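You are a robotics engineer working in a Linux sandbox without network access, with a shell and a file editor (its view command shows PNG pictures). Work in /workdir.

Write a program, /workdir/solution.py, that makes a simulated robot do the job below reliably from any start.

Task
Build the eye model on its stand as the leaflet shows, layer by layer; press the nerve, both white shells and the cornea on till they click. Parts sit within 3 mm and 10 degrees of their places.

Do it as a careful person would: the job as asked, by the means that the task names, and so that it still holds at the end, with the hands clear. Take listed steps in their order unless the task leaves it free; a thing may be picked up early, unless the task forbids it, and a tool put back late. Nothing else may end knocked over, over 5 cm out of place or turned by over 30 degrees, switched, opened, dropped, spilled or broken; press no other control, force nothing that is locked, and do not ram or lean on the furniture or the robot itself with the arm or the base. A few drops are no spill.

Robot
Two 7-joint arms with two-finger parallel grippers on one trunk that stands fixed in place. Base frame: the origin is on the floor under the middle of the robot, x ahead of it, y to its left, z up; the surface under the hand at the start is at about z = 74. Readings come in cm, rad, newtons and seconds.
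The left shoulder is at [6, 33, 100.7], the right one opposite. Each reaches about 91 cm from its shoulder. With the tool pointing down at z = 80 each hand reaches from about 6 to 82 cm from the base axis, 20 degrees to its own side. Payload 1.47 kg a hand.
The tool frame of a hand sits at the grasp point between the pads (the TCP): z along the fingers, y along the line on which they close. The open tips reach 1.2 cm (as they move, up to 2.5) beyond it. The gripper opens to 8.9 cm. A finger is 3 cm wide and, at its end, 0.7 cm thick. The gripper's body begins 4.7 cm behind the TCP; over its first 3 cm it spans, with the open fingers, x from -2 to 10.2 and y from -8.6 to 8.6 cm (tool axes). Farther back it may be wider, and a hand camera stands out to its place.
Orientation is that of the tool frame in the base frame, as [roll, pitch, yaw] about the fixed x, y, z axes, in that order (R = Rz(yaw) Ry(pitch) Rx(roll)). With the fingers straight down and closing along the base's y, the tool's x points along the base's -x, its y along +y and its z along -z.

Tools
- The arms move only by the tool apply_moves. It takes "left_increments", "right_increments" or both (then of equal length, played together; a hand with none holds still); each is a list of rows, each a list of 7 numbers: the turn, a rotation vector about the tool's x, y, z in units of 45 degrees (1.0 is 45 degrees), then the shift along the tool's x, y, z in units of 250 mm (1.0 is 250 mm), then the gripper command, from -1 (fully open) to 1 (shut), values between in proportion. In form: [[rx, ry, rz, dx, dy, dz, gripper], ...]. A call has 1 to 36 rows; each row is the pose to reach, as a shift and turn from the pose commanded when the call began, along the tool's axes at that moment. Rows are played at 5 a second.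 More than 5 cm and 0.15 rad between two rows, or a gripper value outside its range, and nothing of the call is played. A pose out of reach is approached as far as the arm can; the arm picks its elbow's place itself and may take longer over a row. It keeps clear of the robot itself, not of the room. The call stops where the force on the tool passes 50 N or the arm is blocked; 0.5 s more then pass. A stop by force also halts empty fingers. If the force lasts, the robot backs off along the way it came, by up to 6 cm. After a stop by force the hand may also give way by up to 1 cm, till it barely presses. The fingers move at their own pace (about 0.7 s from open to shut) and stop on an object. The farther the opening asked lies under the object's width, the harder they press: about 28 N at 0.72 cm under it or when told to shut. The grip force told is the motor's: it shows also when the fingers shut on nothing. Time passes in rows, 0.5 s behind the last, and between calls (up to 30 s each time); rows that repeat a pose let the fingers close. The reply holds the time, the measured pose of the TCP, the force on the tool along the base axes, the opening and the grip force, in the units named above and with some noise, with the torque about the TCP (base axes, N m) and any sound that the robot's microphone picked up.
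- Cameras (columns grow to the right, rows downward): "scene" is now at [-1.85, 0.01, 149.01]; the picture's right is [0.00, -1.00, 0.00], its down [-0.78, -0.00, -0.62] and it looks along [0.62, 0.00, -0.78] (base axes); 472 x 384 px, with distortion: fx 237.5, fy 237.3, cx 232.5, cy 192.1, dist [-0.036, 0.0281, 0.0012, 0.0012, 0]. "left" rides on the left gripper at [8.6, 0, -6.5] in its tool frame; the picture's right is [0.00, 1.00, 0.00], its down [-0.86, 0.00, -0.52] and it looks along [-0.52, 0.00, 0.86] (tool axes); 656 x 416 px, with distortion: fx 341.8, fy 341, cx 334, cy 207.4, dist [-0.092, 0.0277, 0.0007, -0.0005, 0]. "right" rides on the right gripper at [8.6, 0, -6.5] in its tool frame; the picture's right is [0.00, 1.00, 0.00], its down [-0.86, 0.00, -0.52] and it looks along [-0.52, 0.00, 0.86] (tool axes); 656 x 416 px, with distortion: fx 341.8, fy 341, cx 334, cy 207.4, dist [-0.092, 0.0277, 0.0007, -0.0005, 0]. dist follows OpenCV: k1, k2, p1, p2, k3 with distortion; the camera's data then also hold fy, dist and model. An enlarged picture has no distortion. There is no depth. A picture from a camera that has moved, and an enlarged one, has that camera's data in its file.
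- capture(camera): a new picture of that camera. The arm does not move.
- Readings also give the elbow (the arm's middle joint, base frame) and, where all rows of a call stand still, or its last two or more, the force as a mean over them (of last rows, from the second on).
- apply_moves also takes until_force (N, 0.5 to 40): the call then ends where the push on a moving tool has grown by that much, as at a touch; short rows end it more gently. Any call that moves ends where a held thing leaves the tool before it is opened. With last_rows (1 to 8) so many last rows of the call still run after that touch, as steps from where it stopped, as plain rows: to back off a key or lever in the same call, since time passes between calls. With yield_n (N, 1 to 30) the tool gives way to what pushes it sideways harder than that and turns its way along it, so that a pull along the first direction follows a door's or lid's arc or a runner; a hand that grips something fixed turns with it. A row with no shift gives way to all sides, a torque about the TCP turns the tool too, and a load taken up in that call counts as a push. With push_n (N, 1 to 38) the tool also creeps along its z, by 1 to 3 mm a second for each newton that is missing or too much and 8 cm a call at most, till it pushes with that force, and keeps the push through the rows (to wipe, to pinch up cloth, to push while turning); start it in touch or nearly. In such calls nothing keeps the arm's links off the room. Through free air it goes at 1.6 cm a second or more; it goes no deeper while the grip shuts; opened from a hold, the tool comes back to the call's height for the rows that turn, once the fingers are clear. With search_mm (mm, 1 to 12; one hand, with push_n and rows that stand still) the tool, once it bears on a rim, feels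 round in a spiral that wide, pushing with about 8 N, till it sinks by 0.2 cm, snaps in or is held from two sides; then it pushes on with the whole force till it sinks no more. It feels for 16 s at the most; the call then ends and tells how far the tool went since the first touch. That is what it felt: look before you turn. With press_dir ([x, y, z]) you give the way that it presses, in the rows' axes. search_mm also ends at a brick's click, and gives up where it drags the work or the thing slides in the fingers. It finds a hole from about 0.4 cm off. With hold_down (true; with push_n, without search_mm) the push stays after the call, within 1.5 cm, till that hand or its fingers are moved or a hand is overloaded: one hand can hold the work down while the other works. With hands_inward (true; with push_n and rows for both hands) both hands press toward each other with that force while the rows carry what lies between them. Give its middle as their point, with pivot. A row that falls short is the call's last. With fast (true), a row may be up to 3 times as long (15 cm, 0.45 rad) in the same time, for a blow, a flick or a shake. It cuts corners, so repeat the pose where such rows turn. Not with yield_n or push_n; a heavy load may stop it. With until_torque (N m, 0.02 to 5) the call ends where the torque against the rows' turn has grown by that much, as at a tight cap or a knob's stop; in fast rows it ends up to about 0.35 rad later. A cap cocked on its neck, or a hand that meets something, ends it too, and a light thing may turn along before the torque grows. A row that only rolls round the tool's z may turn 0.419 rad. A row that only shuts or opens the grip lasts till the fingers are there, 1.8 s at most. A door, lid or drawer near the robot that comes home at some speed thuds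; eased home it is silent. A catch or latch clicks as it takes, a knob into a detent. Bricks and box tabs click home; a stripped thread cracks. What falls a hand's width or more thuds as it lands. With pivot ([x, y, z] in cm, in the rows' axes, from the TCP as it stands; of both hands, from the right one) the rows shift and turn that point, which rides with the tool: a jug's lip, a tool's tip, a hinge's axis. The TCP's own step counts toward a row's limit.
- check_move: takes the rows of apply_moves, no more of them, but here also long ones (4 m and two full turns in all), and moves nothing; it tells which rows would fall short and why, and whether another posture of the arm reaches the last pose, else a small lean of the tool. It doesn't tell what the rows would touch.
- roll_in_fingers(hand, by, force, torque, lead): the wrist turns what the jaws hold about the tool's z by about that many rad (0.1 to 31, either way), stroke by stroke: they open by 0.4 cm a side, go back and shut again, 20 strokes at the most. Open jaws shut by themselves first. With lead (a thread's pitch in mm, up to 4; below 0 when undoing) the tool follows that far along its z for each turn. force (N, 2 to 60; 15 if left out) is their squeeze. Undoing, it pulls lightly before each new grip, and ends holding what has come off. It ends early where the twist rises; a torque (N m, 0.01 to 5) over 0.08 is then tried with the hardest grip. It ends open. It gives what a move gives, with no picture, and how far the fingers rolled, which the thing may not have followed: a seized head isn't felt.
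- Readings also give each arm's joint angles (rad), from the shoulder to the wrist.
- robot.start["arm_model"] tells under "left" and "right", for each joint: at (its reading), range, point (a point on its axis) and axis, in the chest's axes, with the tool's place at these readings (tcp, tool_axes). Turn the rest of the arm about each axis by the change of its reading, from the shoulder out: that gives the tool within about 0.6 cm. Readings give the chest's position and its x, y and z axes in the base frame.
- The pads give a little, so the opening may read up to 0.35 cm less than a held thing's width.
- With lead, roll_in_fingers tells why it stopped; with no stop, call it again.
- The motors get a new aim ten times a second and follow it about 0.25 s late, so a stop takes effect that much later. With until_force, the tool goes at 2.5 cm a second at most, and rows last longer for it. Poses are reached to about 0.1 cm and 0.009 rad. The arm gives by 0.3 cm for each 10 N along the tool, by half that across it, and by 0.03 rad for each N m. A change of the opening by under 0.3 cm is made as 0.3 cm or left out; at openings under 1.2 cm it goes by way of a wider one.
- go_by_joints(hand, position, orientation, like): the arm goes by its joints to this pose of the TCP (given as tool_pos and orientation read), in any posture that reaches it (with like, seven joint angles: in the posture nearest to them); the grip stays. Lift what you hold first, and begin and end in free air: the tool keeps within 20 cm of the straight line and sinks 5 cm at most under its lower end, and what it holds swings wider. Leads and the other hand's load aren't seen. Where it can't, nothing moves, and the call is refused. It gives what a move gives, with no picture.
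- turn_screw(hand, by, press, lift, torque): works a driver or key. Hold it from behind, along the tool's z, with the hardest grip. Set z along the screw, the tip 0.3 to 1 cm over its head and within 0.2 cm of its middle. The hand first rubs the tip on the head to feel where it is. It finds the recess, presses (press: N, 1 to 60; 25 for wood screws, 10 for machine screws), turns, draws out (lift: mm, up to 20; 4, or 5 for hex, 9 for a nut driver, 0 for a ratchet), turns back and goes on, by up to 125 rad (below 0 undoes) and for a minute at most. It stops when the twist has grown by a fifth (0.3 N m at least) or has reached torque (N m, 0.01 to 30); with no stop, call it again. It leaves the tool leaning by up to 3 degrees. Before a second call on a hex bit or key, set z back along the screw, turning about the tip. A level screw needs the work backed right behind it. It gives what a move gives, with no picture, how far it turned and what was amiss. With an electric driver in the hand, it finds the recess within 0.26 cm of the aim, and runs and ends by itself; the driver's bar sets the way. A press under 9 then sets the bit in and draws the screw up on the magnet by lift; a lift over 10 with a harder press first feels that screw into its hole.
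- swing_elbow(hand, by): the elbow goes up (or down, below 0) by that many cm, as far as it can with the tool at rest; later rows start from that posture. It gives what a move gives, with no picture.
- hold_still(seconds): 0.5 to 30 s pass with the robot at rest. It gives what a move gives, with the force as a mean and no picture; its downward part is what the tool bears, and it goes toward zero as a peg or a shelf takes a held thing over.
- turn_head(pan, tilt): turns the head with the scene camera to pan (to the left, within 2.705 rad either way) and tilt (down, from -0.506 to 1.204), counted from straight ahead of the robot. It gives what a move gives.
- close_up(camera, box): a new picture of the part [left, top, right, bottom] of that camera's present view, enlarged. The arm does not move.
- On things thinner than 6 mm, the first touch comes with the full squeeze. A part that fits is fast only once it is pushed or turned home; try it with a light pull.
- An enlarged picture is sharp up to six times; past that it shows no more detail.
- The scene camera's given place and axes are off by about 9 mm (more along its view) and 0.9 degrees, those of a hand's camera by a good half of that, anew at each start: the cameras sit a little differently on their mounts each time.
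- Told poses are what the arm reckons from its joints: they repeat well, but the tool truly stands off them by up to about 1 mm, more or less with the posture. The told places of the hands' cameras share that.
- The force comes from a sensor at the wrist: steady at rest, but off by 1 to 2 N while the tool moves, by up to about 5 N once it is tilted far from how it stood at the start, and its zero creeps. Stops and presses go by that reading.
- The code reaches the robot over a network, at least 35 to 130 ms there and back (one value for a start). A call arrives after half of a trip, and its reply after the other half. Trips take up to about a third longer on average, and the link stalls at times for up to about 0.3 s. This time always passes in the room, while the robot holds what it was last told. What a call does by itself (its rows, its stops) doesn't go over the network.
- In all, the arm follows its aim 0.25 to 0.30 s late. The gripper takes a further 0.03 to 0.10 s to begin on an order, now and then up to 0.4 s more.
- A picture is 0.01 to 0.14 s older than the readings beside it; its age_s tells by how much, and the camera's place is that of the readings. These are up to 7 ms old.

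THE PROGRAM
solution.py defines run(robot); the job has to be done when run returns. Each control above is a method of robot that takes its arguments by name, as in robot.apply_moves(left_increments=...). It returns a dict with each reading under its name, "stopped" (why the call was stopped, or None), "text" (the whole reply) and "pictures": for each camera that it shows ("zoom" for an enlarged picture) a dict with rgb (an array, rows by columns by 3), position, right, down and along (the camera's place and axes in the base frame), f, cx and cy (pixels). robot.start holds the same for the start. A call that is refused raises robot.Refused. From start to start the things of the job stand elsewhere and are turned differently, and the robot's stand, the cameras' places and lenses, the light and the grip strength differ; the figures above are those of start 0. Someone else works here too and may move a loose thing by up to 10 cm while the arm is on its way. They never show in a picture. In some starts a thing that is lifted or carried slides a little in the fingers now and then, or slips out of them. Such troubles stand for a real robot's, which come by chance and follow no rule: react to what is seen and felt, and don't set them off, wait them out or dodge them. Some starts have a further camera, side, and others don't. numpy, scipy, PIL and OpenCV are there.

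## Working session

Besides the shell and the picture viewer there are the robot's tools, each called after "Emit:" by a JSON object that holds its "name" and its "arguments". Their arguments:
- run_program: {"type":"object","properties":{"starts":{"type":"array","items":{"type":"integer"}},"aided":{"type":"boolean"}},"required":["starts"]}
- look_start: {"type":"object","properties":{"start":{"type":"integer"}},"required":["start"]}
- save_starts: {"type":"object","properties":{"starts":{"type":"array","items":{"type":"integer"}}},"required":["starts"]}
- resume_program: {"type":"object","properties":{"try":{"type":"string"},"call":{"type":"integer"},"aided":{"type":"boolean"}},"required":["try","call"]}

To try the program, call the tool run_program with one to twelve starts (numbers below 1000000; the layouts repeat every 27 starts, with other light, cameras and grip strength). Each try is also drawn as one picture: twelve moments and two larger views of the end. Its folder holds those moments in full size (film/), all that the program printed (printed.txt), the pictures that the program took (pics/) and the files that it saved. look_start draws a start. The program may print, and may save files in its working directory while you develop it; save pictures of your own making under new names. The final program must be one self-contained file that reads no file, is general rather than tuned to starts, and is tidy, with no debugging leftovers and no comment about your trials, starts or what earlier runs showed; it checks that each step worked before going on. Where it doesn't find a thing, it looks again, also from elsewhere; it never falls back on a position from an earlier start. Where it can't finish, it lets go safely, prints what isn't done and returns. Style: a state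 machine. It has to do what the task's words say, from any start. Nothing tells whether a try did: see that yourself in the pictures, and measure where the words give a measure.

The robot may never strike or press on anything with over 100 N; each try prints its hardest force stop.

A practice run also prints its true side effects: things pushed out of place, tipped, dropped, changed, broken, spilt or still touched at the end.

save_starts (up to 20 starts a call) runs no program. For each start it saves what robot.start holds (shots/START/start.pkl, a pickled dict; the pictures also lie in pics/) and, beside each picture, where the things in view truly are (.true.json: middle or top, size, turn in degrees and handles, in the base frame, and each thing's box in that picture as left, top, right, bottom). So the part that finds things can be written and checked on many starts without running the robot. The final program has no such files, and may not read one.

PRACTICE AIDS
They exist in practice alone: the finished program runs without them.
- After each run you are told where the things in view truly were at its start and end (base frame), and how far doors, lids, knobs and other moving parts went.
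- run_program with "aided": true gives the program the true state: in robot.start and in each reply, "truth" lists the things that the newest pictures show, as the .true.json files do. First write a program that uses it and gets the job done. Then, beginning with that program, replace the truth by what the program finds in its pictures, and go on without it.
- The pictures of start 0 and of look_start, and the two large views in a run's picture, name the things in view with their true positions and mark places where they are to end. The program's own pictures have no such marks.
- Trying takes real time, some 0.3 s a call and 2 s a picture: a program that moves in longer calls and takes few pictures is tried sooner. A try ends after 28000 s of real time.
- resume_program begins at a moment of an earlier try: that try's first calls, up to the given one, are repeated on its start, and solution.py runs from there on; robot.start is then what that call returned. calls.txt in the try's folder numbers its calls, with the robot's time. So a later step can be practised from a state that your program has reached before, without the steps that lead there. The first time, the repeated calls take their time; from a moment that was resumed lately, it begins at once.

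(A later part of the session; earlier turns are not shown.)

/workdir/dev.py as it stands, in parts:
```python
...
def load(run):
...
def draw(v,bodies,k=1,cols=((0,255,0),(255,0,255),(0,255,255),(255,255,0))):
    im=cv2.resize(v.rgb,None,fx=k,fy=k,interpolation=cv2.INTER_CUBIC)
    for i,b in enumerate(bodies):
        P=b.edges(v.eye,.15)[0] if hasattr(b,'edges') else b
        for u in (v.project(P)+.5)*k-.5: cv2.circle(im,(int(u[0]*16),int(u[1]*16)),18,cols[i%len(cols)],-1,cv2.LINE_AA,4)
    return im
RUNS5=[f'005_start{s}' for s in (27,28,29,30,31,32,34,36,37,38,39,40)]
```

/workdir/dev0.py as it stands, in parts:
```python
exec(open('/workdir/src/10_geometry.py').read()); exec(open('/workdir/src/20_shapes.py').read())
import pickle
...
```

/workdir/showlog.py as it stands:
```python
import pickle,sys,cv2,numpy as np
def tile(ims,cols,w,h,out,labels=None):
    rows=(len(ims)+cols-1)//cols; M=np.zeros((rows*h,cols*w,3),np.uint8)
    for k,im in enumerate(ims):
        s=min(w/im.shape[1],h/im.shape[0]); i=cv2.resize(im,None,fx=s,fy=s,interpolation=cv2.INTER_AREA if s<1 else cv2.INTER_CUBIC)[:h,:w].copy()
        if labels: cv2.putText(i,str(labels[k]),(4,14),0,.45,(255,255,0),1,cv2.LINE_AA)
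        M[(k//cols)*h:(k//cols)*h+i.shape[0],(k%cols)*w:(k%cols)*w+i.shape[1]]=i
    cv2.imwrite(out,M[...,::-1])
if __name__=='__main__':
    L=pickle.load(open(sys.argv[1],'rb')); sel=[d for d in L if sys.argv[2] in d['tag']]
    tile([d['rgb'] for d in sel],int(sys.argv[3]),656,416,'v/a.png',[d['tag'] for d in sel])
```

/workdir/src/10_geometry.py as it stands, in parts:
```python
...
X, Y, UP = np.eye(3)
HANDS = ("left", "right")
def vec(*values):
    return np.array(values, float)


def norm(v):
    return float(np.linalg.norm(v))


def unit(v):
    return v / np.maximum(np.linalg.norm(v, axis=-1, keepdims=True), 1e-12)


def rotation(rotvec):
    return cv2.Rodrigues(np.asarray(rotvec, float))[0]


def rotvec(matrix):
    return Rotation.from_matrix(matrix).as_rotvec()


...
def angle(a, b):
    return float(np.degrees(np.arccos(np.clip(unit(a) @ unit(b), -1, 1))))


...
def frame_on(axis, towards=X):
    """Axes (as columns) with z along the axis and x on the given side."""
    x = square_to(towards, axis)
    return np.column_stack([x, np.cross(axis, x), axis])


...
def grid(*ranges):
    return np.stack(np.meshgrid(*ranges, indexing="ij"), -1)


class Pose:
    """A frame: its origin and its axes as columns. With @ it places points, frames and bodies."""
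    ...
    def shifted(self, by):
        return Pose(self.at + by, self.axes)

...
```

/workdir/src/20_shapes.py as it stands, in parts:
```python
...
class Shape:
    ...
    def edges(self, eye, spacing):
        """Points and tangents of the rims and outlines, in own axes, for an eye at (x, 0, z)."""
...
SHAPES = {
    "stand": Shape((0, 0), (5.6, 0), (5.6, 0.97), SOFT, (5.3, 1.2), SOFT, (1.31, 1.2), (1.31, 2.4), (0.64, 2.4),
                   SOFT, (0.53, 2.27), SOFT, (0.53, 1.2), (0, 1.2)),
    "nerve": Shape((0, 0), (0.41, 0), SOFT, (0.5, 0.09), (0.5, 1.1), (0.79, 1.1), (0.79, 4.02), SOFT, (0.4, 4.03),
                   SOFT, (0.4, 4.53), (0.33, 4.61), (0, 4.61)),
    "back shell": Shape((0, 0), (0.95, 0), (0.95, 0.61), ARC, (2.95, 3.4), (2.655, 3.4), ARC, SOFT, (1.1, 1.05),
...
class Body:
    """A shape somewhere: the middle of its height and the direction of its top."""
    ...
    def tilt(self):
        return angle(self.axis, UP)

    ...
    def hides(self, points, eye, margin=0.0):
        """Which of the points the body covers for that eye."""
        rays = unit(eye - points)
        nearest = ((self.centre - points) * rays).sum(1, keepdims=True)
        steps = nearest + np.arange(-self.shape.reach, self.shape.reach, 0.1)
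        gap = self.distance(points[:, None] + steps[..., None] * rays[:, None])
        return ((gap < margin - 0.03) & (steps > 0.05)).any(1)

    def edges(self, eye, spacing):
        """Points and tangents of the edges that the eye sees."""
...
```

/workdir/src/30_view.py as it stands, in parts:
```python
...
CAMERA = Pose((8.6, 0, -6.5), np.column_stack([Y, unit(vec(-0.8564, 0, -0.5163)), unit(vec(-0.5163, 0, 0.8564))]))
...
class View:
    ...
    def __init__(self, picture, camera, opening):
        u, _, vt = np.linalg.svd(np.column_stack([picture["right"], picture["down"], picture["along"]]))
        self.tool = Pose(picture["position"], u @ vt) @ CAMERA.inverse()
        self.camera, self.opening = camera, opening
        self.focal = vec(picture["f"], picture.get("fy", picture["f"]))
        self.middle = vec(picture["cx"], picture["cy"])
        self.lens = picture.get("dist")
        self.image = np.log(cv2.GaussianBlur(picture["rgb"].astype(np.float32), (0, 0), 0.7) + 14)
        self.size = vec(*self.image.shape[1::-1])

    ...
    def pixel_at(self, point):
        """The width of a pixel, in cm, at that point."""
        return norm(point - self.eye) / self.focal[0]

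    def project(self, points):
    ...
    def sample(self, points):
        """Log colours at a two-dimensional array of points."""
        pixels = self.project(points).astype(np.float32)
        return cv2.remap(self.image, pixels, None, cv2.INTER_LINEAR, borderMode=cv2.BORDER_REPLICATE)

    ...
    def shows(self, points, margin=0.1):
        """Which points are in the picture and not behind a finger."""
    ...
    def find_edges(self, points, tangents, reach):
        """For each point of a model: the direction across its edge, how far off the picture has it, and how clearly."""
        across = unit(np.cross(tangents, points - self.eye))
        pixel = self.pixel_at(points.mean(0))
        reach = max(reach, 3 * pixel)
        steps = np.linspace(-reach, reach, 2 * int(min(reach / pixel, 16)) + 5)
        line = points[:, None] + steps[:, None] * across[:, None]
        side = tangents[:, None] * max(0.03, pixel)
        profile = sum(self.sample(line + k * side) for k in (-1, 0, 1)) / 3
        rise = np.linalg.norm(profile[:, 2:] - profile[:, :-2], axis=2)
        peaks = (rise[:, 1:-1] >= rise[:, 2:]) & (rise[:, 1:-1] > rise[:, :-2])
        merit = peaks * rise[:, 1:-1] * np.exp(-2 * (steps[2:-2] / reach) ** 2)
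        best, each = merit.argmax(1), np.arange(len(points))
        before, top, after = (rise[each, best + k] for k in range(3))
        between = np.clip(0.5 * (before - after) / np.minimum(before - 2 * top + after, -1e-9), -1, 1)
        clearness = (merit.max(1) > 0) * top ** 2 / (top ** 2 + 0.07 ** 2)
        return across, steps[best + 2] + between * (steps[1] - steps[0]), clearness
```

View /workdir/v/a.png

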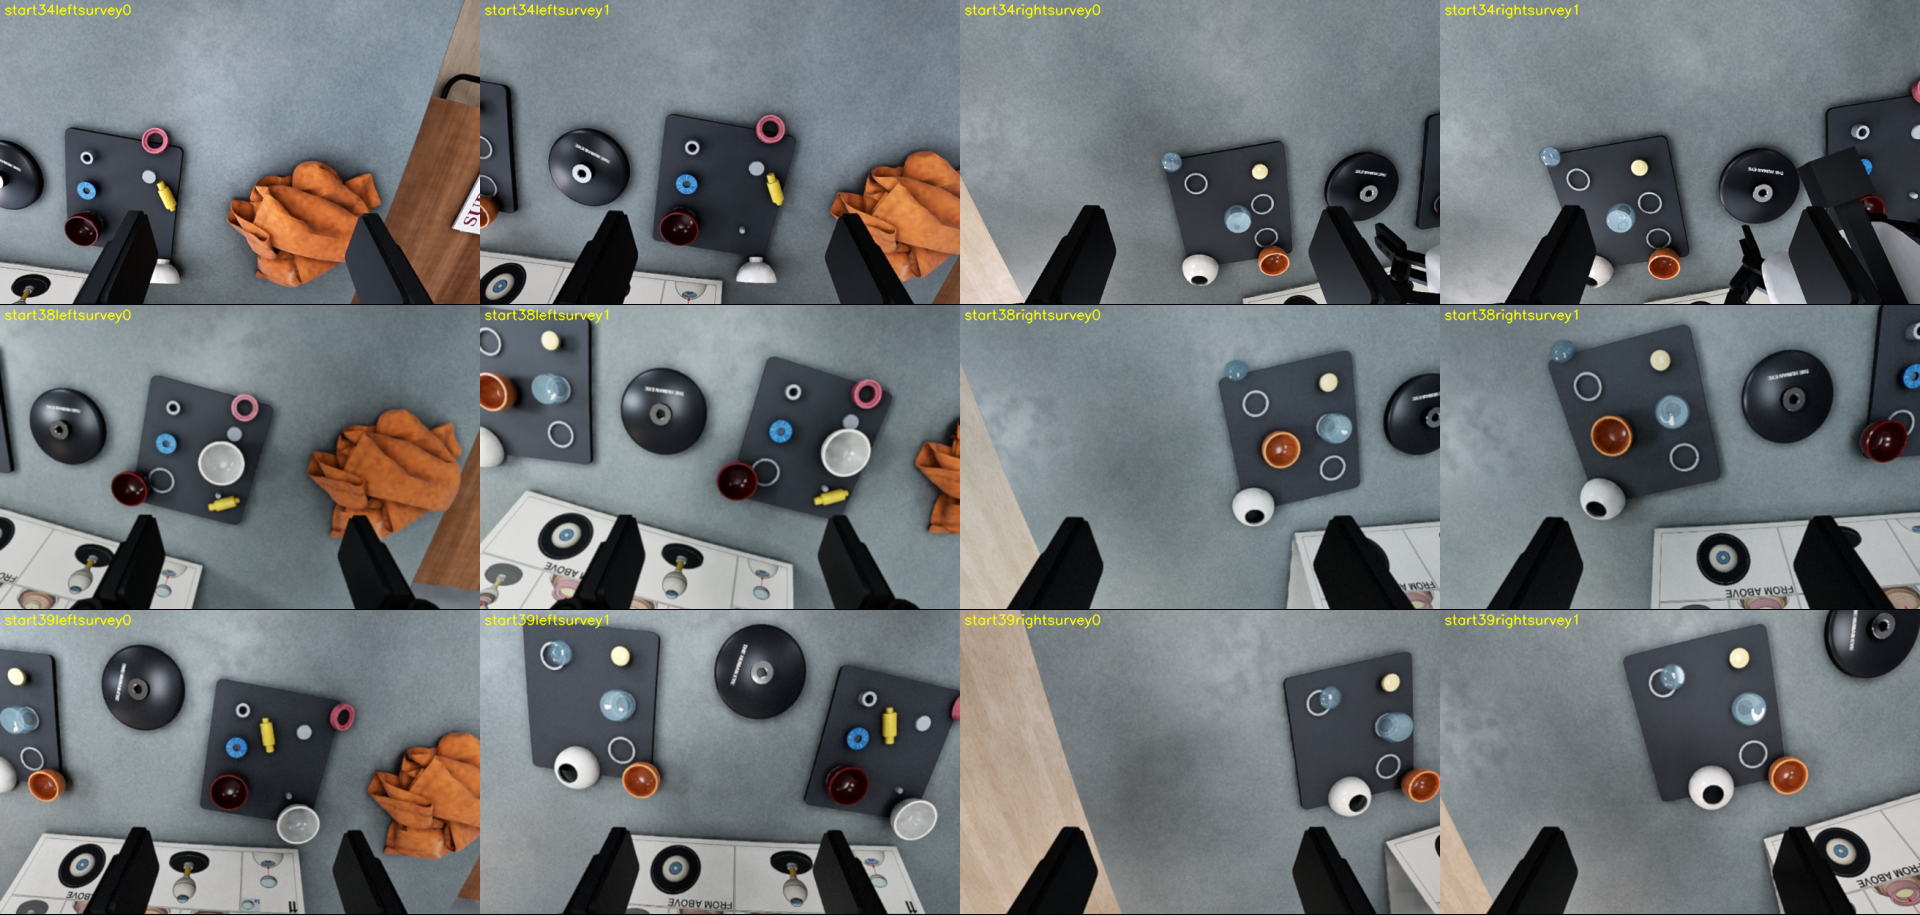

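```bash
cd /workdir; cat > src/32_fit.py <<'E'
# ---------------------------------------------------------------- measuring things in pictures

FINE = (0.25, 0.2, 0.15, 0.1, 0.08, 0.08)

# Edges of the wide-open fingers, as pairs of end points; the other finger is their mirror image.
FINGER_EDGES = np.array([
    [(-1.512, 4.46, -2.4), (-1.512, 4.46, 0.8)],
    [(-1.2, 4.53, 1.2), (1.1, 4.53, 1.2)],
    [(1.6, 5.14, -0.2), (1.6, 5.14, 0.9)],
    [(1.513, 4.75, 1.037), (1.513, 5.0, 1.037)],
    [(0.87, 5.77, -2.6), (0.87, 5.77, -1.0)]])


def finger_edges():
    points, tangents = [], []
    for start, end in np.concatenate([FINGER_EDGES, FINGER_EDGES * (1, -1, 1)]):
        count = int(norm(end - start) / 0.08)
        points.append(np.linspace(start, end, count))
        tangents.append(np.tile(unit(end - start), (count, 1)))
    return np.vstack(points), np.vstack(tangents)


def seen_edges(body, view, others):
    points, tangents = body.edges(view.eye, 0.1 + body.shape.radius / 50)
    seen = view.shows(points)
    for other in others:
        if norm(np.cross(other.centre - view.eye, unit(body.centre - view.eye))) < body.shape.reach + other.shape.reach:
            seen &= ~other.hides(points, view.eye, 0.04)
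    return points[seen], tangents[seen]


def fit(body, views, others=(), reaches=FINE, slack=(1.0, 30.0)):
    """Moves the body till its edges lie on those of the pictures. The slack (cm, degrees) says how far
    the first guess may be off. The result tells how much of its edges was found (support, 0 to 1)."""
    guess = body
    prior = 1 / np.concatenate([np.ones(3) * slack[0], np.ones(3) * np.radians(slack[1]), [0.015] * 3 * len(views)]) ** 2
    for reach in reaches:
        normal, wish = np.diag(prior), np.zeros(len(prior))
        wish[:6] = prior[:6] * np.concatenate([guess.centre - body.centre, np.cross(body.axis, guess.axis)])
        found = []
        for k, view in enumerate(views):
            points, tangents = seen_edges(body, view, others)
            if len(points) < 8:
                continue
            across, miss, clearness = view.find_edges(points, tangents, reach)
            noise = max(0.02, 0.5 * view.pixel_at(body.centre))
            slopes = np.zeros((len(points), len(prior)))
            slopes[:, :6] = np.hstack([across, np.cross(points - body.centre, across)])
            slopes[:, 6 + 3 * k:9 + 3 * k] = across
            weighted = slopes.T * clearness / (1 + (miss / max(reach / 4, noise)) ** 2) / (2 * noise) ** 2
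            normal += weighted @ slopes
            wish += weighted @ miss
            found.append(clearness * np.exp(-0.5 * (miss / (1.5 * noise)) ** 2))
        step = np.linalg.solve(normal, wish)
        body = Body(body.name, body.centre + step[:3], rotation(step[3:6]) @ body.axis)
    body.support = float(np.concatenate(found).mean()) if found else 0.0
    body.edges_found = float(np.concatenate(found).sum()) if found else 0.0
    return body


def facing_grid(view, centre, half, cell):
    """A square of points round the centre that faces the camera, and its two axes."""
    axes = frame_on(unit(view.eye - centre))[:, :2].T
    steps = np.arange(-round(half / cell), round(half / cell) + 1) * cell
    return centre + grid(steps, steps) @ axes, axes


def edge_maps(image, directions):
    """For each direction, how near each pixel is to an edge across that direction (0 to 1)."""
    rows, columns = np.gradient(cv2.GaussianBlur(image, (0, 0), 0.7), axis=(0, 1))
    maps = []
    for a in np.arange(directions) * np.pi / directions:
        across = np.linalg.norm(rows * np.cos(a) + columns * np.sin(a), axis=2)
        along = np.linalg.norm(columns * np.cos(a) - rows * np.sin(a), axis=2)
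        rise = np.maximum(across - 1.3 * along, 0)
        maps.append(cv2.GaussianBlur((rise ** 2 / (rise ** 2 + 0.04 ** 2)).astype(np.float32), (0, 0), 0.7))
    return np.array(maps)


def guesses(name, view, near, leeway, most_tilt=180.0, count=5):
    """The best few poses of the shape near a point, from a search over all its shifts and tilts."""
    shape, directions = SHAPES[name], 12
    cell = 0.045 + shape.radius / 70
    points, axes = facing_grid(view, near, shape.reach * 1.2 + leeway + 0.2, cell)
    image = cv2.resize(view.sample(cv2.resize(points, None, fx=2, fy=2)), points.shape[:2], interpolation=cv2.INTER_AREA)
    maps = np.where(view.shows(points), edge_maps(image, directions), 0.3) - 0.3
    span, towards = int(leeway / cell), unit(view.eye - near)
    windows = np.lib.stride_tricks.sliding_window_view(maps.astype(np.float32), (2 * span + 1,) * 2, axis=(1, 2))
    upright = angle(towards, UP)
    results = []
    for polar in np.arange(upright % 10, 180, 10):
        if abs(polar - upright) > most_tilt:
            continue
        body = Body(name, near, towards * np.cos(np.radians(polar)) + axes[0] * np.sin(np.radians(polar)))
        spots, tangents = body.edges(view.eye, 2.5 * cell)
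        flat = (spots - near) @ axes.T * (norm(view.eye - near) / ((view.eye - spots) @ towards))[:, None] @ (1, 1j)
        normals = np.angle(np.cross(tangents, spots - view.eye) @ axes.T @ (1, 1j))
        for spin in np.angle(axes @ UP @ (1, 1j)) + np.linspace(0, 2 * np.pi, int(36 * np.sin(np.radians(polar))) + 3)[:-1]:
            axis = rotation(towards * spin) @ body.axis
            if angle(axis, UP) > most_tilt + 1:
                continue
            at = flat * np.exp(1j * spin) / cell + (len(points) // 2 - span + 0.5) * (1 + 1j)
            score = windows[np.round((normals + spin) * directions / np.pi).astype(int) % directions,
                            at.real.astype(int), at.imag.astype(int)].sum(0)
            best = np.unravel_index(score.argmax(), score.shape)
            results.append((score[best], Body(name, near + (np.array(best) - span) * cell @ axes, axis)))
    chosen = []
    for _, body in sorted(results, key=lambda result: -result[0]):
        if len(chosen) < count and all(angle(body.axis, b.axis) > 16 or norm(body.centre - b.centre) > 0.5 for b in chosen):
            chosen.append(body)
    return chosen


def calibrate(camera, finger_views, body=None, body_views=(), reaches=FINE):
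    """Finds the camera's mount from the fingers and from a body that stood still for several views."""
    fingers = finger_edges()
    prior = 1 / np.concatenate([[0.6] * 3, [0.015] * 3, [1.0] * 3, [0.005] * 3, [0.012] * 3 * len(body_views)]) ** 2
    for reach in reaches:
        normal, wish = np.diag(prior), np.zeros(len(prior))
        wish[:6] = prior[:6] * np.concatenate([CAMERA.at - camera.mount.at, rotvec(CAMERA.axes @ camera.mount.axes.T)])
        for k, view in enumerate([*body_views, *finger_views]):
            on_body = k < len(body_views)
            points, tangents = seen_edges(body, view, ()) if on_body else (view.tool @ fingers[0], fingers[1] @ view.tool.axes.T)
            if len(points) < 8:
                continue
            across, miss, clearness = view.find_edges(points, tangents, reach)
            slopes = np.zeros((len(points), len(prior)))
            slopes[:, :6] = -np.hstack([across @ view.tool.axes, np.cross(points - view.eye, across) @ view.tool.axes])
            if on_body:
                slopes[:, 6:12] = np.hstack([across, np.cross(points - body.centre, across)])
                slopes[:, 12 + 3 * k:15 + 3 * k] = across
            weighted = slopes.T * clearness ** 2 / (1 + (miss / max(reach / 5, 0.015)) ** 2) / 0.03 ** 2
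            normal += weighted @ slopes
            wish += weighted @ miss
        step = np.linalg.solve(normal, wish)
        camera.mount = Pose(camera.mount.at + step[:3], rotation(step[3:6]) @ camera.mount.axes)
        if body_views:
            body = Body(body.name, body.centre + step[6:9], body.axis)
    return body


def calibrate_roughly(camera, views):
    """Tries all small shifts of the camera for the one that puts the fingers on edges of the pictures."""
    points, tangents = finger_edges()
    across = unit(np.cross(tangents, points - CAMERA.at)) * 0.06
    camera.mount = CAMERA
    for cell in (0.12, 0.04):
        steps = np.arange(-12, 13) * cell if cell > 0.1 else np.arange(-3, 4) * cell
        shifts = grid(steps, steps, steps * 1.2).reshape(-1, 3) @ CAMERA.axes.T
        spots, score = points[::4] - shifts[:, None], 0
        for view in views:
            rise = (view.sample(view.tool @ (spots + across[::4])) - view.sample(view.tool @ (spots - across[::4]))).mean(2)
            score = score + np.tanh(2 * np.abs(rise)).sum(1)
        camera.mount = camera.mount.shifted(shifts[score.argmax()])
    calibrate(camera, views, reaches=(0.2, 0.15, 0.12, 0.1))


E
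cat > t2.py <<'E'
from dev import *
out={}
for run in RUNS5:
    views,cams,T=load(run)
    for h in HANDS:
        t=time.time(); wide=[v for v in views if v.side==h and v.wide]
        calibrate_roughly(cams[h],wide[:2]); m=cams[h].mount; t1=time.time()-t
        st=Body('stand',T['stand']['centre']); bv=[v for v in views if v.side==h and ('stand' in v.tag or v.tag=='close')]
        st=fit(st,bv[:2],reaches=(.5,.4,.3,.2,.15,.1),slack=(.3,.1)); s0=st.centre-T['stand']['centre']
        st=calibrate(cams[h],wide,st,bv); m2=cams[h].mount
        print(run[4:],h[0],'%.1f'%t1,m.at-CAMERA.at,np.degrees(rotvec(m.axes@CAMERA.axes.T)),'|',m2.at-m.at,np.degrees(rotvec(m2.axes@m.axes.T)),s0,st.centre-T['stand']['centre'],'%.2f'%fit(st,bv).support)
        out[run,h]=(m2.at,m2.axes)
pickle.dump(out,open('mounts5.pkl','wb'))
E
python t2.py
```

```text
start27 l 0.7 [-0.05  0.23  0.24] [-0.69 -0.22  0.42] | [-0.02  0.02 -0.03] [0.06 0.24 0.06] [ 0.06 -0.07 -0.48] [-0.05 -0.06 -0.32] 0.64
start27 r 0.6 [-0.05  0.31 -0.48] [-0.14 -0.32  0.53] | [0.01 0.08 0.04] [ 0.26 -0.15  0.28] [ 0.04  0.34 -0.16] [ 0.15  0.2  -0.24] 0.72
start28 l 0.5 [ 0.47 -0.04  0.08] [-0.7  -0.73 -0.23] | [-0.   -0.   -0.01] [-0.02  0.08 -0.01] [ 0.08 -0.03 -0.49] [ 0.    0.03 -0.42] 0.69
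start28 r 0.5 [-0.59  0.23  0.78] [-0.18  0.36  0.5 ] | [-0.    0.03 -0.01] [0.09 0.04 0.09] [ 0.18  0.19 -0.34] [ 0.17  0.12 -0.36] 0.75
start29 l 0.5 [ 0.93 -0.52 -0.81] [ 0.2  -0.33  0.05] | [ 0.02 -0.02  0.05] [-0.05 -0.25 -0.08] [-0.08 -0.03 -0.39] [ 0.03  0.01 -0.41] 0.54
start29 r 0.5 [ 0.18 -0.37 -0.79] [0.44 0.27 0.2 ] | [0.03 0.01 0.04] [-0.   -0.26  0.06] [-0.08  0.08 -0.22] [ 0.03  0.04 -0.21] 0.76
start30 l 0.5 [-0.31 -0.32  0.51] [0.02 0.24 0.4 ] | [0.02 0.02 0.03] [ 0.04 -0.16  0.1 ] [ 0.17 -0.08 -0.42] [ 0.18 -0.02 -0.28] 0.71
start30 r 0.5 [-0.22  0.14  0.08] [ 0.08 -0.05 -0.3 ] | [-0.01  0.13 -0.01] [0.33 0.09 0.48] [ 0.14  0.06 -0.27] [ 0.2  -0.11 -0.45] 0.67
start31 l 0.5 [0.39 0.21 0.58] [-0.57  0.27 -0.41] | [0.01 0.09 0.02] [ 0.24 -0.09  0.3 ] [ 0.13  0.2  -0.3 ] [ 0.16  0.15 -0.29] 0.65
start31 r 0.5 [ 0.16 -0.12  0.17] [ 0.34  0.15 -0.24] | [0.02 0.05 0.03] [ 0.14 -0.17  0.16] [ 0.12  0.08 -0.26] [ 0.2  -0.01 -0.25] 0.68
start32 l 0.5 [ 0.64  0.15 -0.71] [-0.53 -0.21 -0.47] | [0.04 0.09 0.07] [ 0.24 -0.36  0.3 ] [-0.07  0.11 -0.18] [ 0.07  0.05 -0.15] 0.64
start32 r 0.5 [ 0.32 -0.   -0.64] [-0.5  -0.07  0.12] | [0.01 0.06 0.01] [ 0.2  -0.03  0.15] [ 0.19  0.06 -0.16] [ 0.22 -0.02 -0.2 ] 0.65
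start34 l 0.5 [ 0.31 -0.36  0.19] [ 0.49 -0.21 -0.5 ] | [0.01 0.02 0.02] [ 0.05 -0.15  0.06] [-0.01  0.04 -0.18] [ 0.03  0.05 -0.14] 0.72
start34 r 0.5 [-0.12 -0.31  0.35] [ 0.43 -0.58 -0.04] | [0.04 0.04 0.03] [ 0.15 -0.29  0.1 ] [ 0.13  0.02 -0.34] [ 0.22 -0.1  -0.3 ] 0.81
start36 l 0.5 [-0.04  0.47  0.47] [-0.3  -0.08  0.54] | [ 0.02 -0.04  0.03] [-0.1  -0.2  -0.17] [ 0.03 -0.1  -0.26] [ 0.13 -0.01 -0.28] 0.62
start36 r 0.5 [ 0.29 -0.12  0.08] [-0.12  0.26  0.09] | [0.01 0.07 0.01] [ 0.18 -0.07  0.23] [-0.05 -0.06 -0.18] [ 0.   -0.15 -0.2 ] 0.75
start37 l 0.5 [-0.25 -0.68  0.85] [-0.12 -0.24  0.01] | [-0.01 -0.03 -0.02] [-0.1   0.16 -0.13] [ 0.08 -0.01 -0.3 ] [ 0.03  0.04 -0.26] 0.72
start37 r 0.7 [ 0.29 -0.14  0.2 ] [-0.28 -0.24 -0.47] | [-0.    0.09 -0.01] [0.22 0.06 0.33] [ 0.14  0.08 -0.14] [ 0.19  0.01 -0.18] 0.60
start38 l 0.5 [ 0.99 -0.28 -0.58] [ 0.34 -0.28  0.16] | [ 0.01 -0.02  0.01] [-0.02 -0.08 -0.1 ] [ 0.08 -0.08 -0.4 ] [ 0.14 -0.03 -0.33] 0.58
start38 r 0.5 [-0.64 -0.23  1.2 ] [-0.32 -0.43 -0.12] | [0.02 0.04 0.01] [ 0.09 -0.1   0.17] [-0.18  0.03 -0.49] [-0.1  -0.04 -0.51] 0.62
start39 l 0.5 [ 1.21 -0.03 -0.39] [ 0.65  0.19 -0.28] | [ 0.03 -0.01  0.06] [ 0.02 -0.38 -0.06] [-0.21 -0.02 -0.19] [-0.03  0.   -0.23] 0.62
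start39 r 0.5 [0.12 0.36 0.64] [-0.38 -0.05 -0.17] | [0.03 0.07 0.06] [ 0.26 -0.42  0.17] [ 0.04  0.23 -0.15] [ 0.22  0.07 -0.29] 0.68
start40 l 0.5 [-0.26  0.16  0.19] [-0.17 -0.35 -0.51] | [0.   0.05 0.  ] [ 0.12 -0.01  0.16] [ 0.29  0.05 -0.36] [ 0.25  0.01 -0.24] 0.71
start40 r 0.5 [ 0.72  0.19 -0.34] [-0.25 -0.13 -0.09] | [-0.   0.1 -0. ] [0.27 0.02 0.35] [ 0.14  0.04 -0.13] [ 0.17 -0.15 -0.22] 0.64
```

```bash
cd /workdir; cat >> dev.py <<'E'
def load5(run):
    views,cams,T=load(run); M=pickle.load(open('/workdir/mounts5.pkl','rb'))
    for h in HANDS: cams[h].mount=Pose(*M[run,h])
    return views,cams,T
E
cat > t3.py <<'E'
from dev import *
ims=[];lab=[]
for run in ('005_start28','005_start38'):
    views,cams,T=load5(run); h='left'
    bv=[v for v in views if v.side==h and ('stand' in v.tag or v.tag=='close')]
    st=fit(Body('stand',T['stand']['centre']),bv)
    for v in bv:
        s=fit(st,[v],slack=(1,.01)); print(v.tag,s.centre-T['stand']['centre'],s.support,v.focal)
        if not v.wide: ims.append(draw(v,[st]))
tile(ims,3,656,418,'v/a.png')
E
python t3.py
```

```text
survey0 stand [ 0.15 -0.27 -0.62] 0.7231817750867295 [670.8 670.8]
survey1 stand [ 0.03  0.01 -0.41] 0.5663075241246458 [785.3 785.3]
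close [-0.09  0.1  -0.33] 0.5770989492256041 [341.8 341. ]
close stand [-0.11  0.04 -0.15] 0.785625841040666 [1428.1 1428.1]
survey0 stand [ 0.21 -0.19 -0.48] 0.830509717825161 [670.2 670.2]
survey1 stand [ 0.09  0.01 -0.39] 0.7538892034895255 [777.6 777.6]
close [ 0.14 -0.03 -0.31] 0.7104512299126157 [341.8 341. ]
close stand [ 0.09  0.01 -0.13] 0.856460262093098 [1418. 1418.]
```

View /workdir/v/a.png

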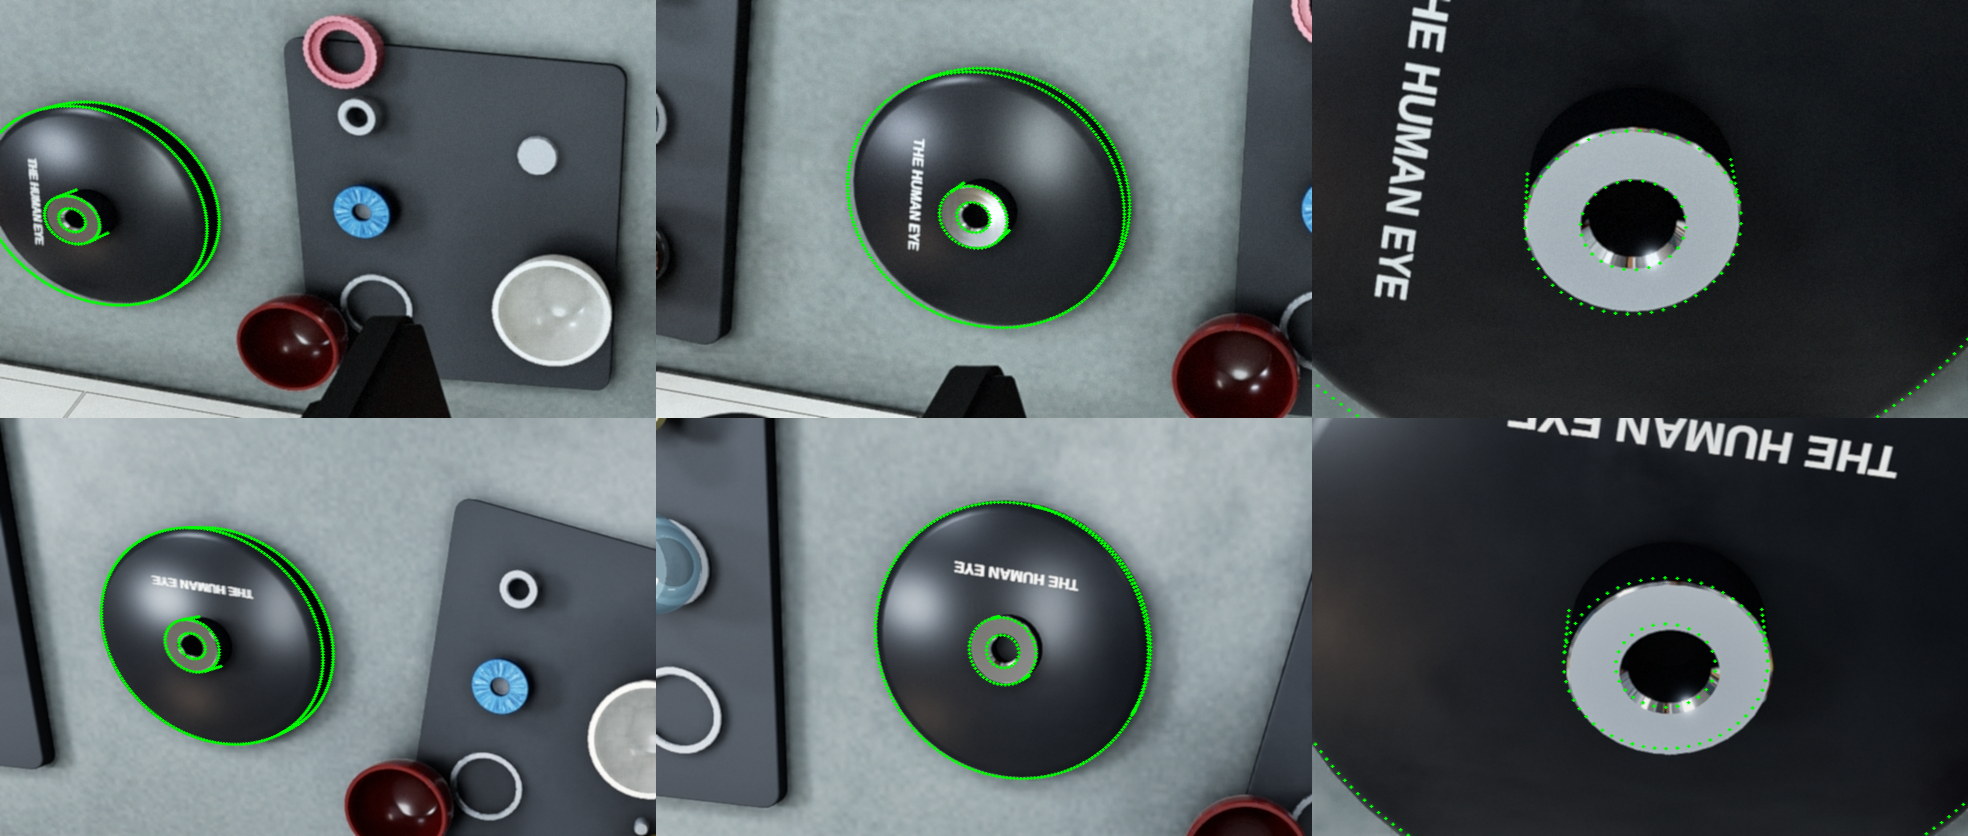

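```bash
cd /workdir; python - <<'E'
s=open('src/30_view.py').read()
s=s.replace('''self.image = np.log(cv2.GaussianBlur(picture["rgb"].astype(np.float32), (0, 0), 0.7) + 14)''','''self.image = cv2.GaussianBlur(picture["rgb"].astype(np.float32), (0, 0), 0.7) + 14''')
s=s.replace('"""Log colours at a two-dimensional array of points."""','"""The colours at a two-dimensional array of points."""')
s=s.replace('''        profile = sum(self.sample(line + k * side) for k in (-1, 0, 1)) / 3
''','''        profile = sum(self.sample(line + k * side) for k in (-1, 0, 1))
        profile /= profile.mean(1, keepdims=True)
''')
open('src/30_view.py','w').write(s)
s=open('src/32_fit.py').read()
s=s.replace("edge_maps(image, directions), 0.3)","edge_maps(np.log(image), directions), 0.3)")
s=s.replace('''rise = (view.sample(view.tool @ (spots + across[::4])) - view.sample(view.tool @ (spots - across[::4]))).mean(2)''','''rise = np.log(view.sample(view.tool @ (spots + across[::4])) / view.sample(view.tool @ (spots - across[::4]))).mean(2)''')
open('src/32_fit.py','w').write(s)
s=open('src/20_shapes.py').read()
s=s.replace("(5.6, 0), (5.6, 0.97)","(5.55, 0), (5.55, 0.97)")
open('src/20_shapes.py','w').write(s)
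E
python t2.py | cut -c1-140 | head -8
cat > t4.py <<'E'
from dev import *
rng=np.random.default_rng(0); res={}
for run in RUNS5:
    views,cams,T=load5(run); o=[]; t0=time.time()
    for n in SHAPES:
        if n=='stand' or n not in T: continue
        vs=[v for v in views if v.tag[8:]==n]; c=vec(*T[n]['centre'])
        if not vs: continue
        vs.sort(key=lambda v:-v.shows(c+grid([-2,0,2],[-2,0,2],[0]).reshape(-1,3)).mean())
        near=c+rng.normal(size=3)*.3
        G=guesses(n,vs[0],near,1.0)
        B=[fit(fit(g,vs[:1],reaches=(.2,.15,.1),slack=(.5,20)),vs,reaches=(.4,.3,.2,.12,.1)) for g in G]
        sc=[b.edges_found*(1-.35/max(b.support,.01)) for b in B]; k=int(np.argmax(sc)); b=B[k]; res[run,n]=(b.centre,b.axis,b.support)
        rest=[s for s,x in zip(sc,B) if angle(x.axis,b.axis)>10]
        e=b.centre-c
        if norm(e)>.3 or abs(b.tilt()-T[n]['tilt'])>4 or max(rest+[0])>.85*sc[k] or b.support<.5:
            print(run[4:],n,len(vs),'k',k,e,'tilt %.0f/%d'%(b.tilt(),T[n]['tilt']),'sup %.2f'%b.support,'score %.0f next %.0f'%(sc[k],max(rest+[0])))
    print('t %.1f'%(time.time()-t0),end=' ')
pickle.dump(res,open('poses5.pkl','wb'))
E
python t4.py
```

```text
start27 l 0.6 [-0.1   0.23  0.17] [-0.64  0.04  0.38] | [0.01 0.05 0.03] [ 0.13 -0.19  0.17] [-0.01  0.09 -0.08] [ 0.03  0.01 -0.13] 0.70
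start27 r 1.2 [-0.09  0.32 -0.53] [-0.08 -0.09  0.6 ] | [0.01 0.03 0.02] [ 0.08 -0.13  0.11] [-0.03  0.19  0.17] [0.04 0.17 0.07] 0.83
start28 l 0.7 [ 0.42 -0.06  0.  ] [-0.69 -0.43 -0.34] | [0.01 0.07 0.01] [ 0.16 -0.07  0.25] [-0.11  0.14 -0.21] [-0.15  0.04 -0.1 ] 0.78
start28 r 0.8 [-0.61  0.22  0.75] [-0.21  0.47  0.48] | [-0.01 -0.03 -0.02] [-0.08  0.12 -0.1 ] [ 0.01  0.08 -0.04] [-0.04  0.16 -0.06] 0.67
start29 l 0.7 [ 0.86 -0.56 -0.9 ] [ 0.17  0.03 -0.13] | [0.02 0.01 0.04] [-0.02 -0.22  0.04] [-0.17 -0.07  0.03] [-0.08 -0.05 -0.05] 0.73
start29 r 0.6 [ 0.16 -0.37 -0.83] [0.43 0.37 0.15] | [ 0.01 -0.04  0.02] [-0.12 -0.12 -0.1 ] [-0.12  0.03 -0.02] [-0.08  0.05 -0.  ] 0.78
start30 l 0.5 [-0.32 -0.31  0.49] [0.08 0.23 0.42] | [0.01 0.04 0.02] [ 0.11 -0.15  0.16] [ 0.08  0.08 -0.05] [ 0.12  0.01 -0.02] 0.77
start30 r 0.5 [-0.27  0.18  0.01] [ 0.13  0.23 -0.16] | [-0.    0.04 -0.  ] [0.09 0.01 0.14] [-0.03 -0.13  0.05] [ 0.   -0.17 -0.03] 0.76
start27 vitreous 2 k 0 [ 0.08  0.14 -0.22] tilt 5/0 sup 0.63 score 93 next 67
start27 lens 2 k 0 [0.09 0.24 0.05] tilt 176/0 sup 0.86 score 88 next 88
start27 ring 2 k 2 [-0.01 -0.    0.03] tilt 8/26 sup 0.45 score 67 next 58
start27 iris 2 k 1 [ 0.01  0.07 -0.04] tilt 2/0 sup 0.83 score 140 next 139
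start27 front shell 2 k 0 [0.12 0.27 0.06] tilt 11/11 sup 0.89 score 158 next 9
start27 cornea 2 k 2 [ 0.21  0.19 -1.13] tilt 172/0 sup 0.56 score 71 next 58
t 3.6 start28 lens 2 k 4 [ 0.07  0.14 -0.07] tilt 164/0 sup 0.78 score 75 next 71
start28 iris 2 k 2 [-0.1   0.03 -0.02] tilt 179/0 sup 0.80 score 130 next 129
start28 cornea 2 k 0 [ 0.22  0.1  -0.78] tilt 148/0 sup 0.49 score 49 next 45
t 3.3 start29 lens 2 k 1 [-0.05  0.08  0.04] tilt 180/0 sup 0.82 score 81 next 81
start29 ring 2 k 0 [-0.08 -0.07  0.11] tilt 9/0 sup 0.58 score 153 next 84
start29 iris 2 k 0 [-0.03 -0.06 -0.09] tilt 176/0 sup 0.65 score 87 next 67
start29 cornea 2 k 2 [-0.03  0.12 -0.86] tilt 175/0 sup 0.65 score 103 next 28
t 3.3 start30 lens 2 k 1 [-0.07 -0.16  0.09] tilt 179/0 sup 0.88 score 91 next 91
start30 iris 2 k 0 [0.12 0.01 0.  ] tilt 179/0 sup 0.84 score 103 next 103
start30 cornea 2 k 3 [ 0.2  -0.25 -1.26] tilt 179/0 sup 0.40 score 19 next 2
t 3.3 start31 lens 2 k 0 [0.07 0.01 0.01] tilt 179/0 sup 0.93 score 102 next 83
start31 iris 2 k 1 [ 0.05  0.07 -0.09] tilt 179/0 sup 0.77 score 121 next 120
start31 cornea 2 k 2 [ 0.19 -0.14 -0.59] tilt 149/9 sup 0.54 score 67 next 61
t 3.3 start32 nerve 2 k 0 [-0.    0.02 -0.  ] tilt 88/90 sup 0.52 score 58 next 54
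start32 lens 2 k 1 [0.12 0.05 0.07] tilt 1/0 sup 0.91 score 97 next 96
start32 ring 2 k 0 [0.05 0.03 0.21] tilt 6/0 sup 0.58 score 151 next 0
start32 iris 2 k 0 [0.04 0.02 0.1 ] tilt 176/0 sup 0.76 score 119 next 112
start32 cornea 2 k 0 [ 0.08  0.17 -0.26] tilt 8/0 sup 0.63 score 73 next 60
t 3.3 start34 lens 2 k 2 [ 0.13 -0.04  0.05] tilt 180/0 sup 0.86 score 89 next 89
start34 iris 2 k 1 [-0.05  0.04  0.08] tilt 1/0 sup 0.81 score 131 next 131
start34 cornea 2 k 0 [ 0.35 -0.21 -0.39] tilt 127/0 sup 0.47 score 43 next 41
t 3.2 start36 nerve 2 k 2 [ 0.27  0.11 -0.24] tilt 99/90 sup 0.42 score 23 next 1
start36 lens 2 k 1 [-0.01 -0.11  0.01] tilt 179/0 sup 0.82 score 81 next 81
start36 ring 2 k 0 [ 0.18  0.05 -0.04] tilt 10/0 sup 0.53 score 121 next 66
start36 iris 2 k 2 [0.19 0.05 0.02] tilt 177/0 sup 0.56 score 61 next 61
start36 cornea 2 k 3 [ 0.06  0.08 -1.05] tilt 158/0 sup 0.52 score 59 next 56
t 3.2 start37 nerve 2 k 0 [ 0.02  0.02 -0.25] tilt 85/90 sup 0.62 score 93 next 15
start37 lens 2 k 2 [0.09 0.04 0.11] tilt 179/0 sup 0.72 score 62 next 62
start37 ring 2 k 4 [0.04 0.03 0.09] tilt 5/0 sup 0.64 score 189 next 144
start37 iris 2 k 1 [ 0.05  0.08 -0.04] tilt 5/0 sup 0.73 score 111 next 110
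start37 cornea 2 k 0 [ 0.19  0.36 -0.77] tilt 133/0 sup 0.43 score 29 next 28
t 3.9 start38 vitreous 2 k 0 [-0.1   0.05 -0.43] tilt 8/0 sup 0.56 score 69 next 49
start38 lens 2 k 1 [-0.16 -0.16 -0.09] tilt 4/0 sup 0.78 score 73 next 72
start38 iris 2 k 2 [0.09 0.02 0.07] tilt 179/0 sup 0.85 score 143 next 143
start38 front shell 2 k 0 [-0.24 -0.18 -0.13] tilt 12/12 sup 0.89 score 233 next 0
start38 cornea 2 k 4 [ 0.07 -0.17 -0.35] tilt 146/35 sup 0.45 score 33 next 32
t 3.7 start39 lens 2 k 1 [ 0.13  0.13 -0.01] tilt 180/0 sup 0.93 score 100 next 100
start39 ring 1 k 0 [-0.04 -0.2   0.4 ] tilt 27/25 sup 0.73 score 117 next 33
start39 iris 2 k 0 [0.01 0.03 0.06] tilt 2/0 sup 0.80 score 132 next 131
start39 cornea 2 k 3 [ 0.08  0.21 -0.89] tilt 173/0 sup 0.50 score 51 next 28
t 3.2 start40 retina 2 k 0 [-0.19 -0.06  0.11] tilt 10/3 sup 0.60 score 61 next 36
start40 lens 2 k 0 [-0.09 -0.07  0.1 ] tilt 179/0 sup 0.93 score 102 next 102
start40 iris 2 k 0 [0.09 0.04 0.04] tilt 179/0 sup 0.83 score 138 next 138
start40 cornea 2 k 3 [-0.18 -0.11 -0.39] tilt 75/0 sup 0.51 score 47 next 35
t 3.4 
```

```bash
cd /workdir; cat > t5.py <<'E'
from dev import *
n=sys.argv[1]; ims=[]; lab=[]; P=pickle.load(open('poses5.pkl','rb'))
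for run in RUNS5:
    views,cams,T=load5(run); c=vec(*T[n]['centre'])
    vs=[v for v in views if v.tag[8:]==n]
    b=Body(n,*P[run,n][:2]) if T[n]['tilt'] else fit(Body(n,c),vs,slack=(.15,.1))
    for v in vs:
        r=int(1.25*SHAPES[n].reach/v.pixel_at(c)); u=v.project(c).astype(int); crop=lambda im: cv2.getRectSubPix(im,(2*r,2*r),tuple(map(float,u)))
        ims.append(crop(v.rgb)); lab.append(run[9:]+' %d'%T[n]['tilt'])
    ims.append(cv2.getRectSubPix(draw(v,[b],2),(4*r,4*r),tuple(map(float,2*u)))); lab.append('')
    if len(vs)==1: ims.append(ims[-1]*0); lab.append('')
tile(ims,9,200,200,'v/'+sys.argv[2]+'.png',lab)
E
python t5.py cornea a; python t5.py ring b
```

```text
(no output)
```

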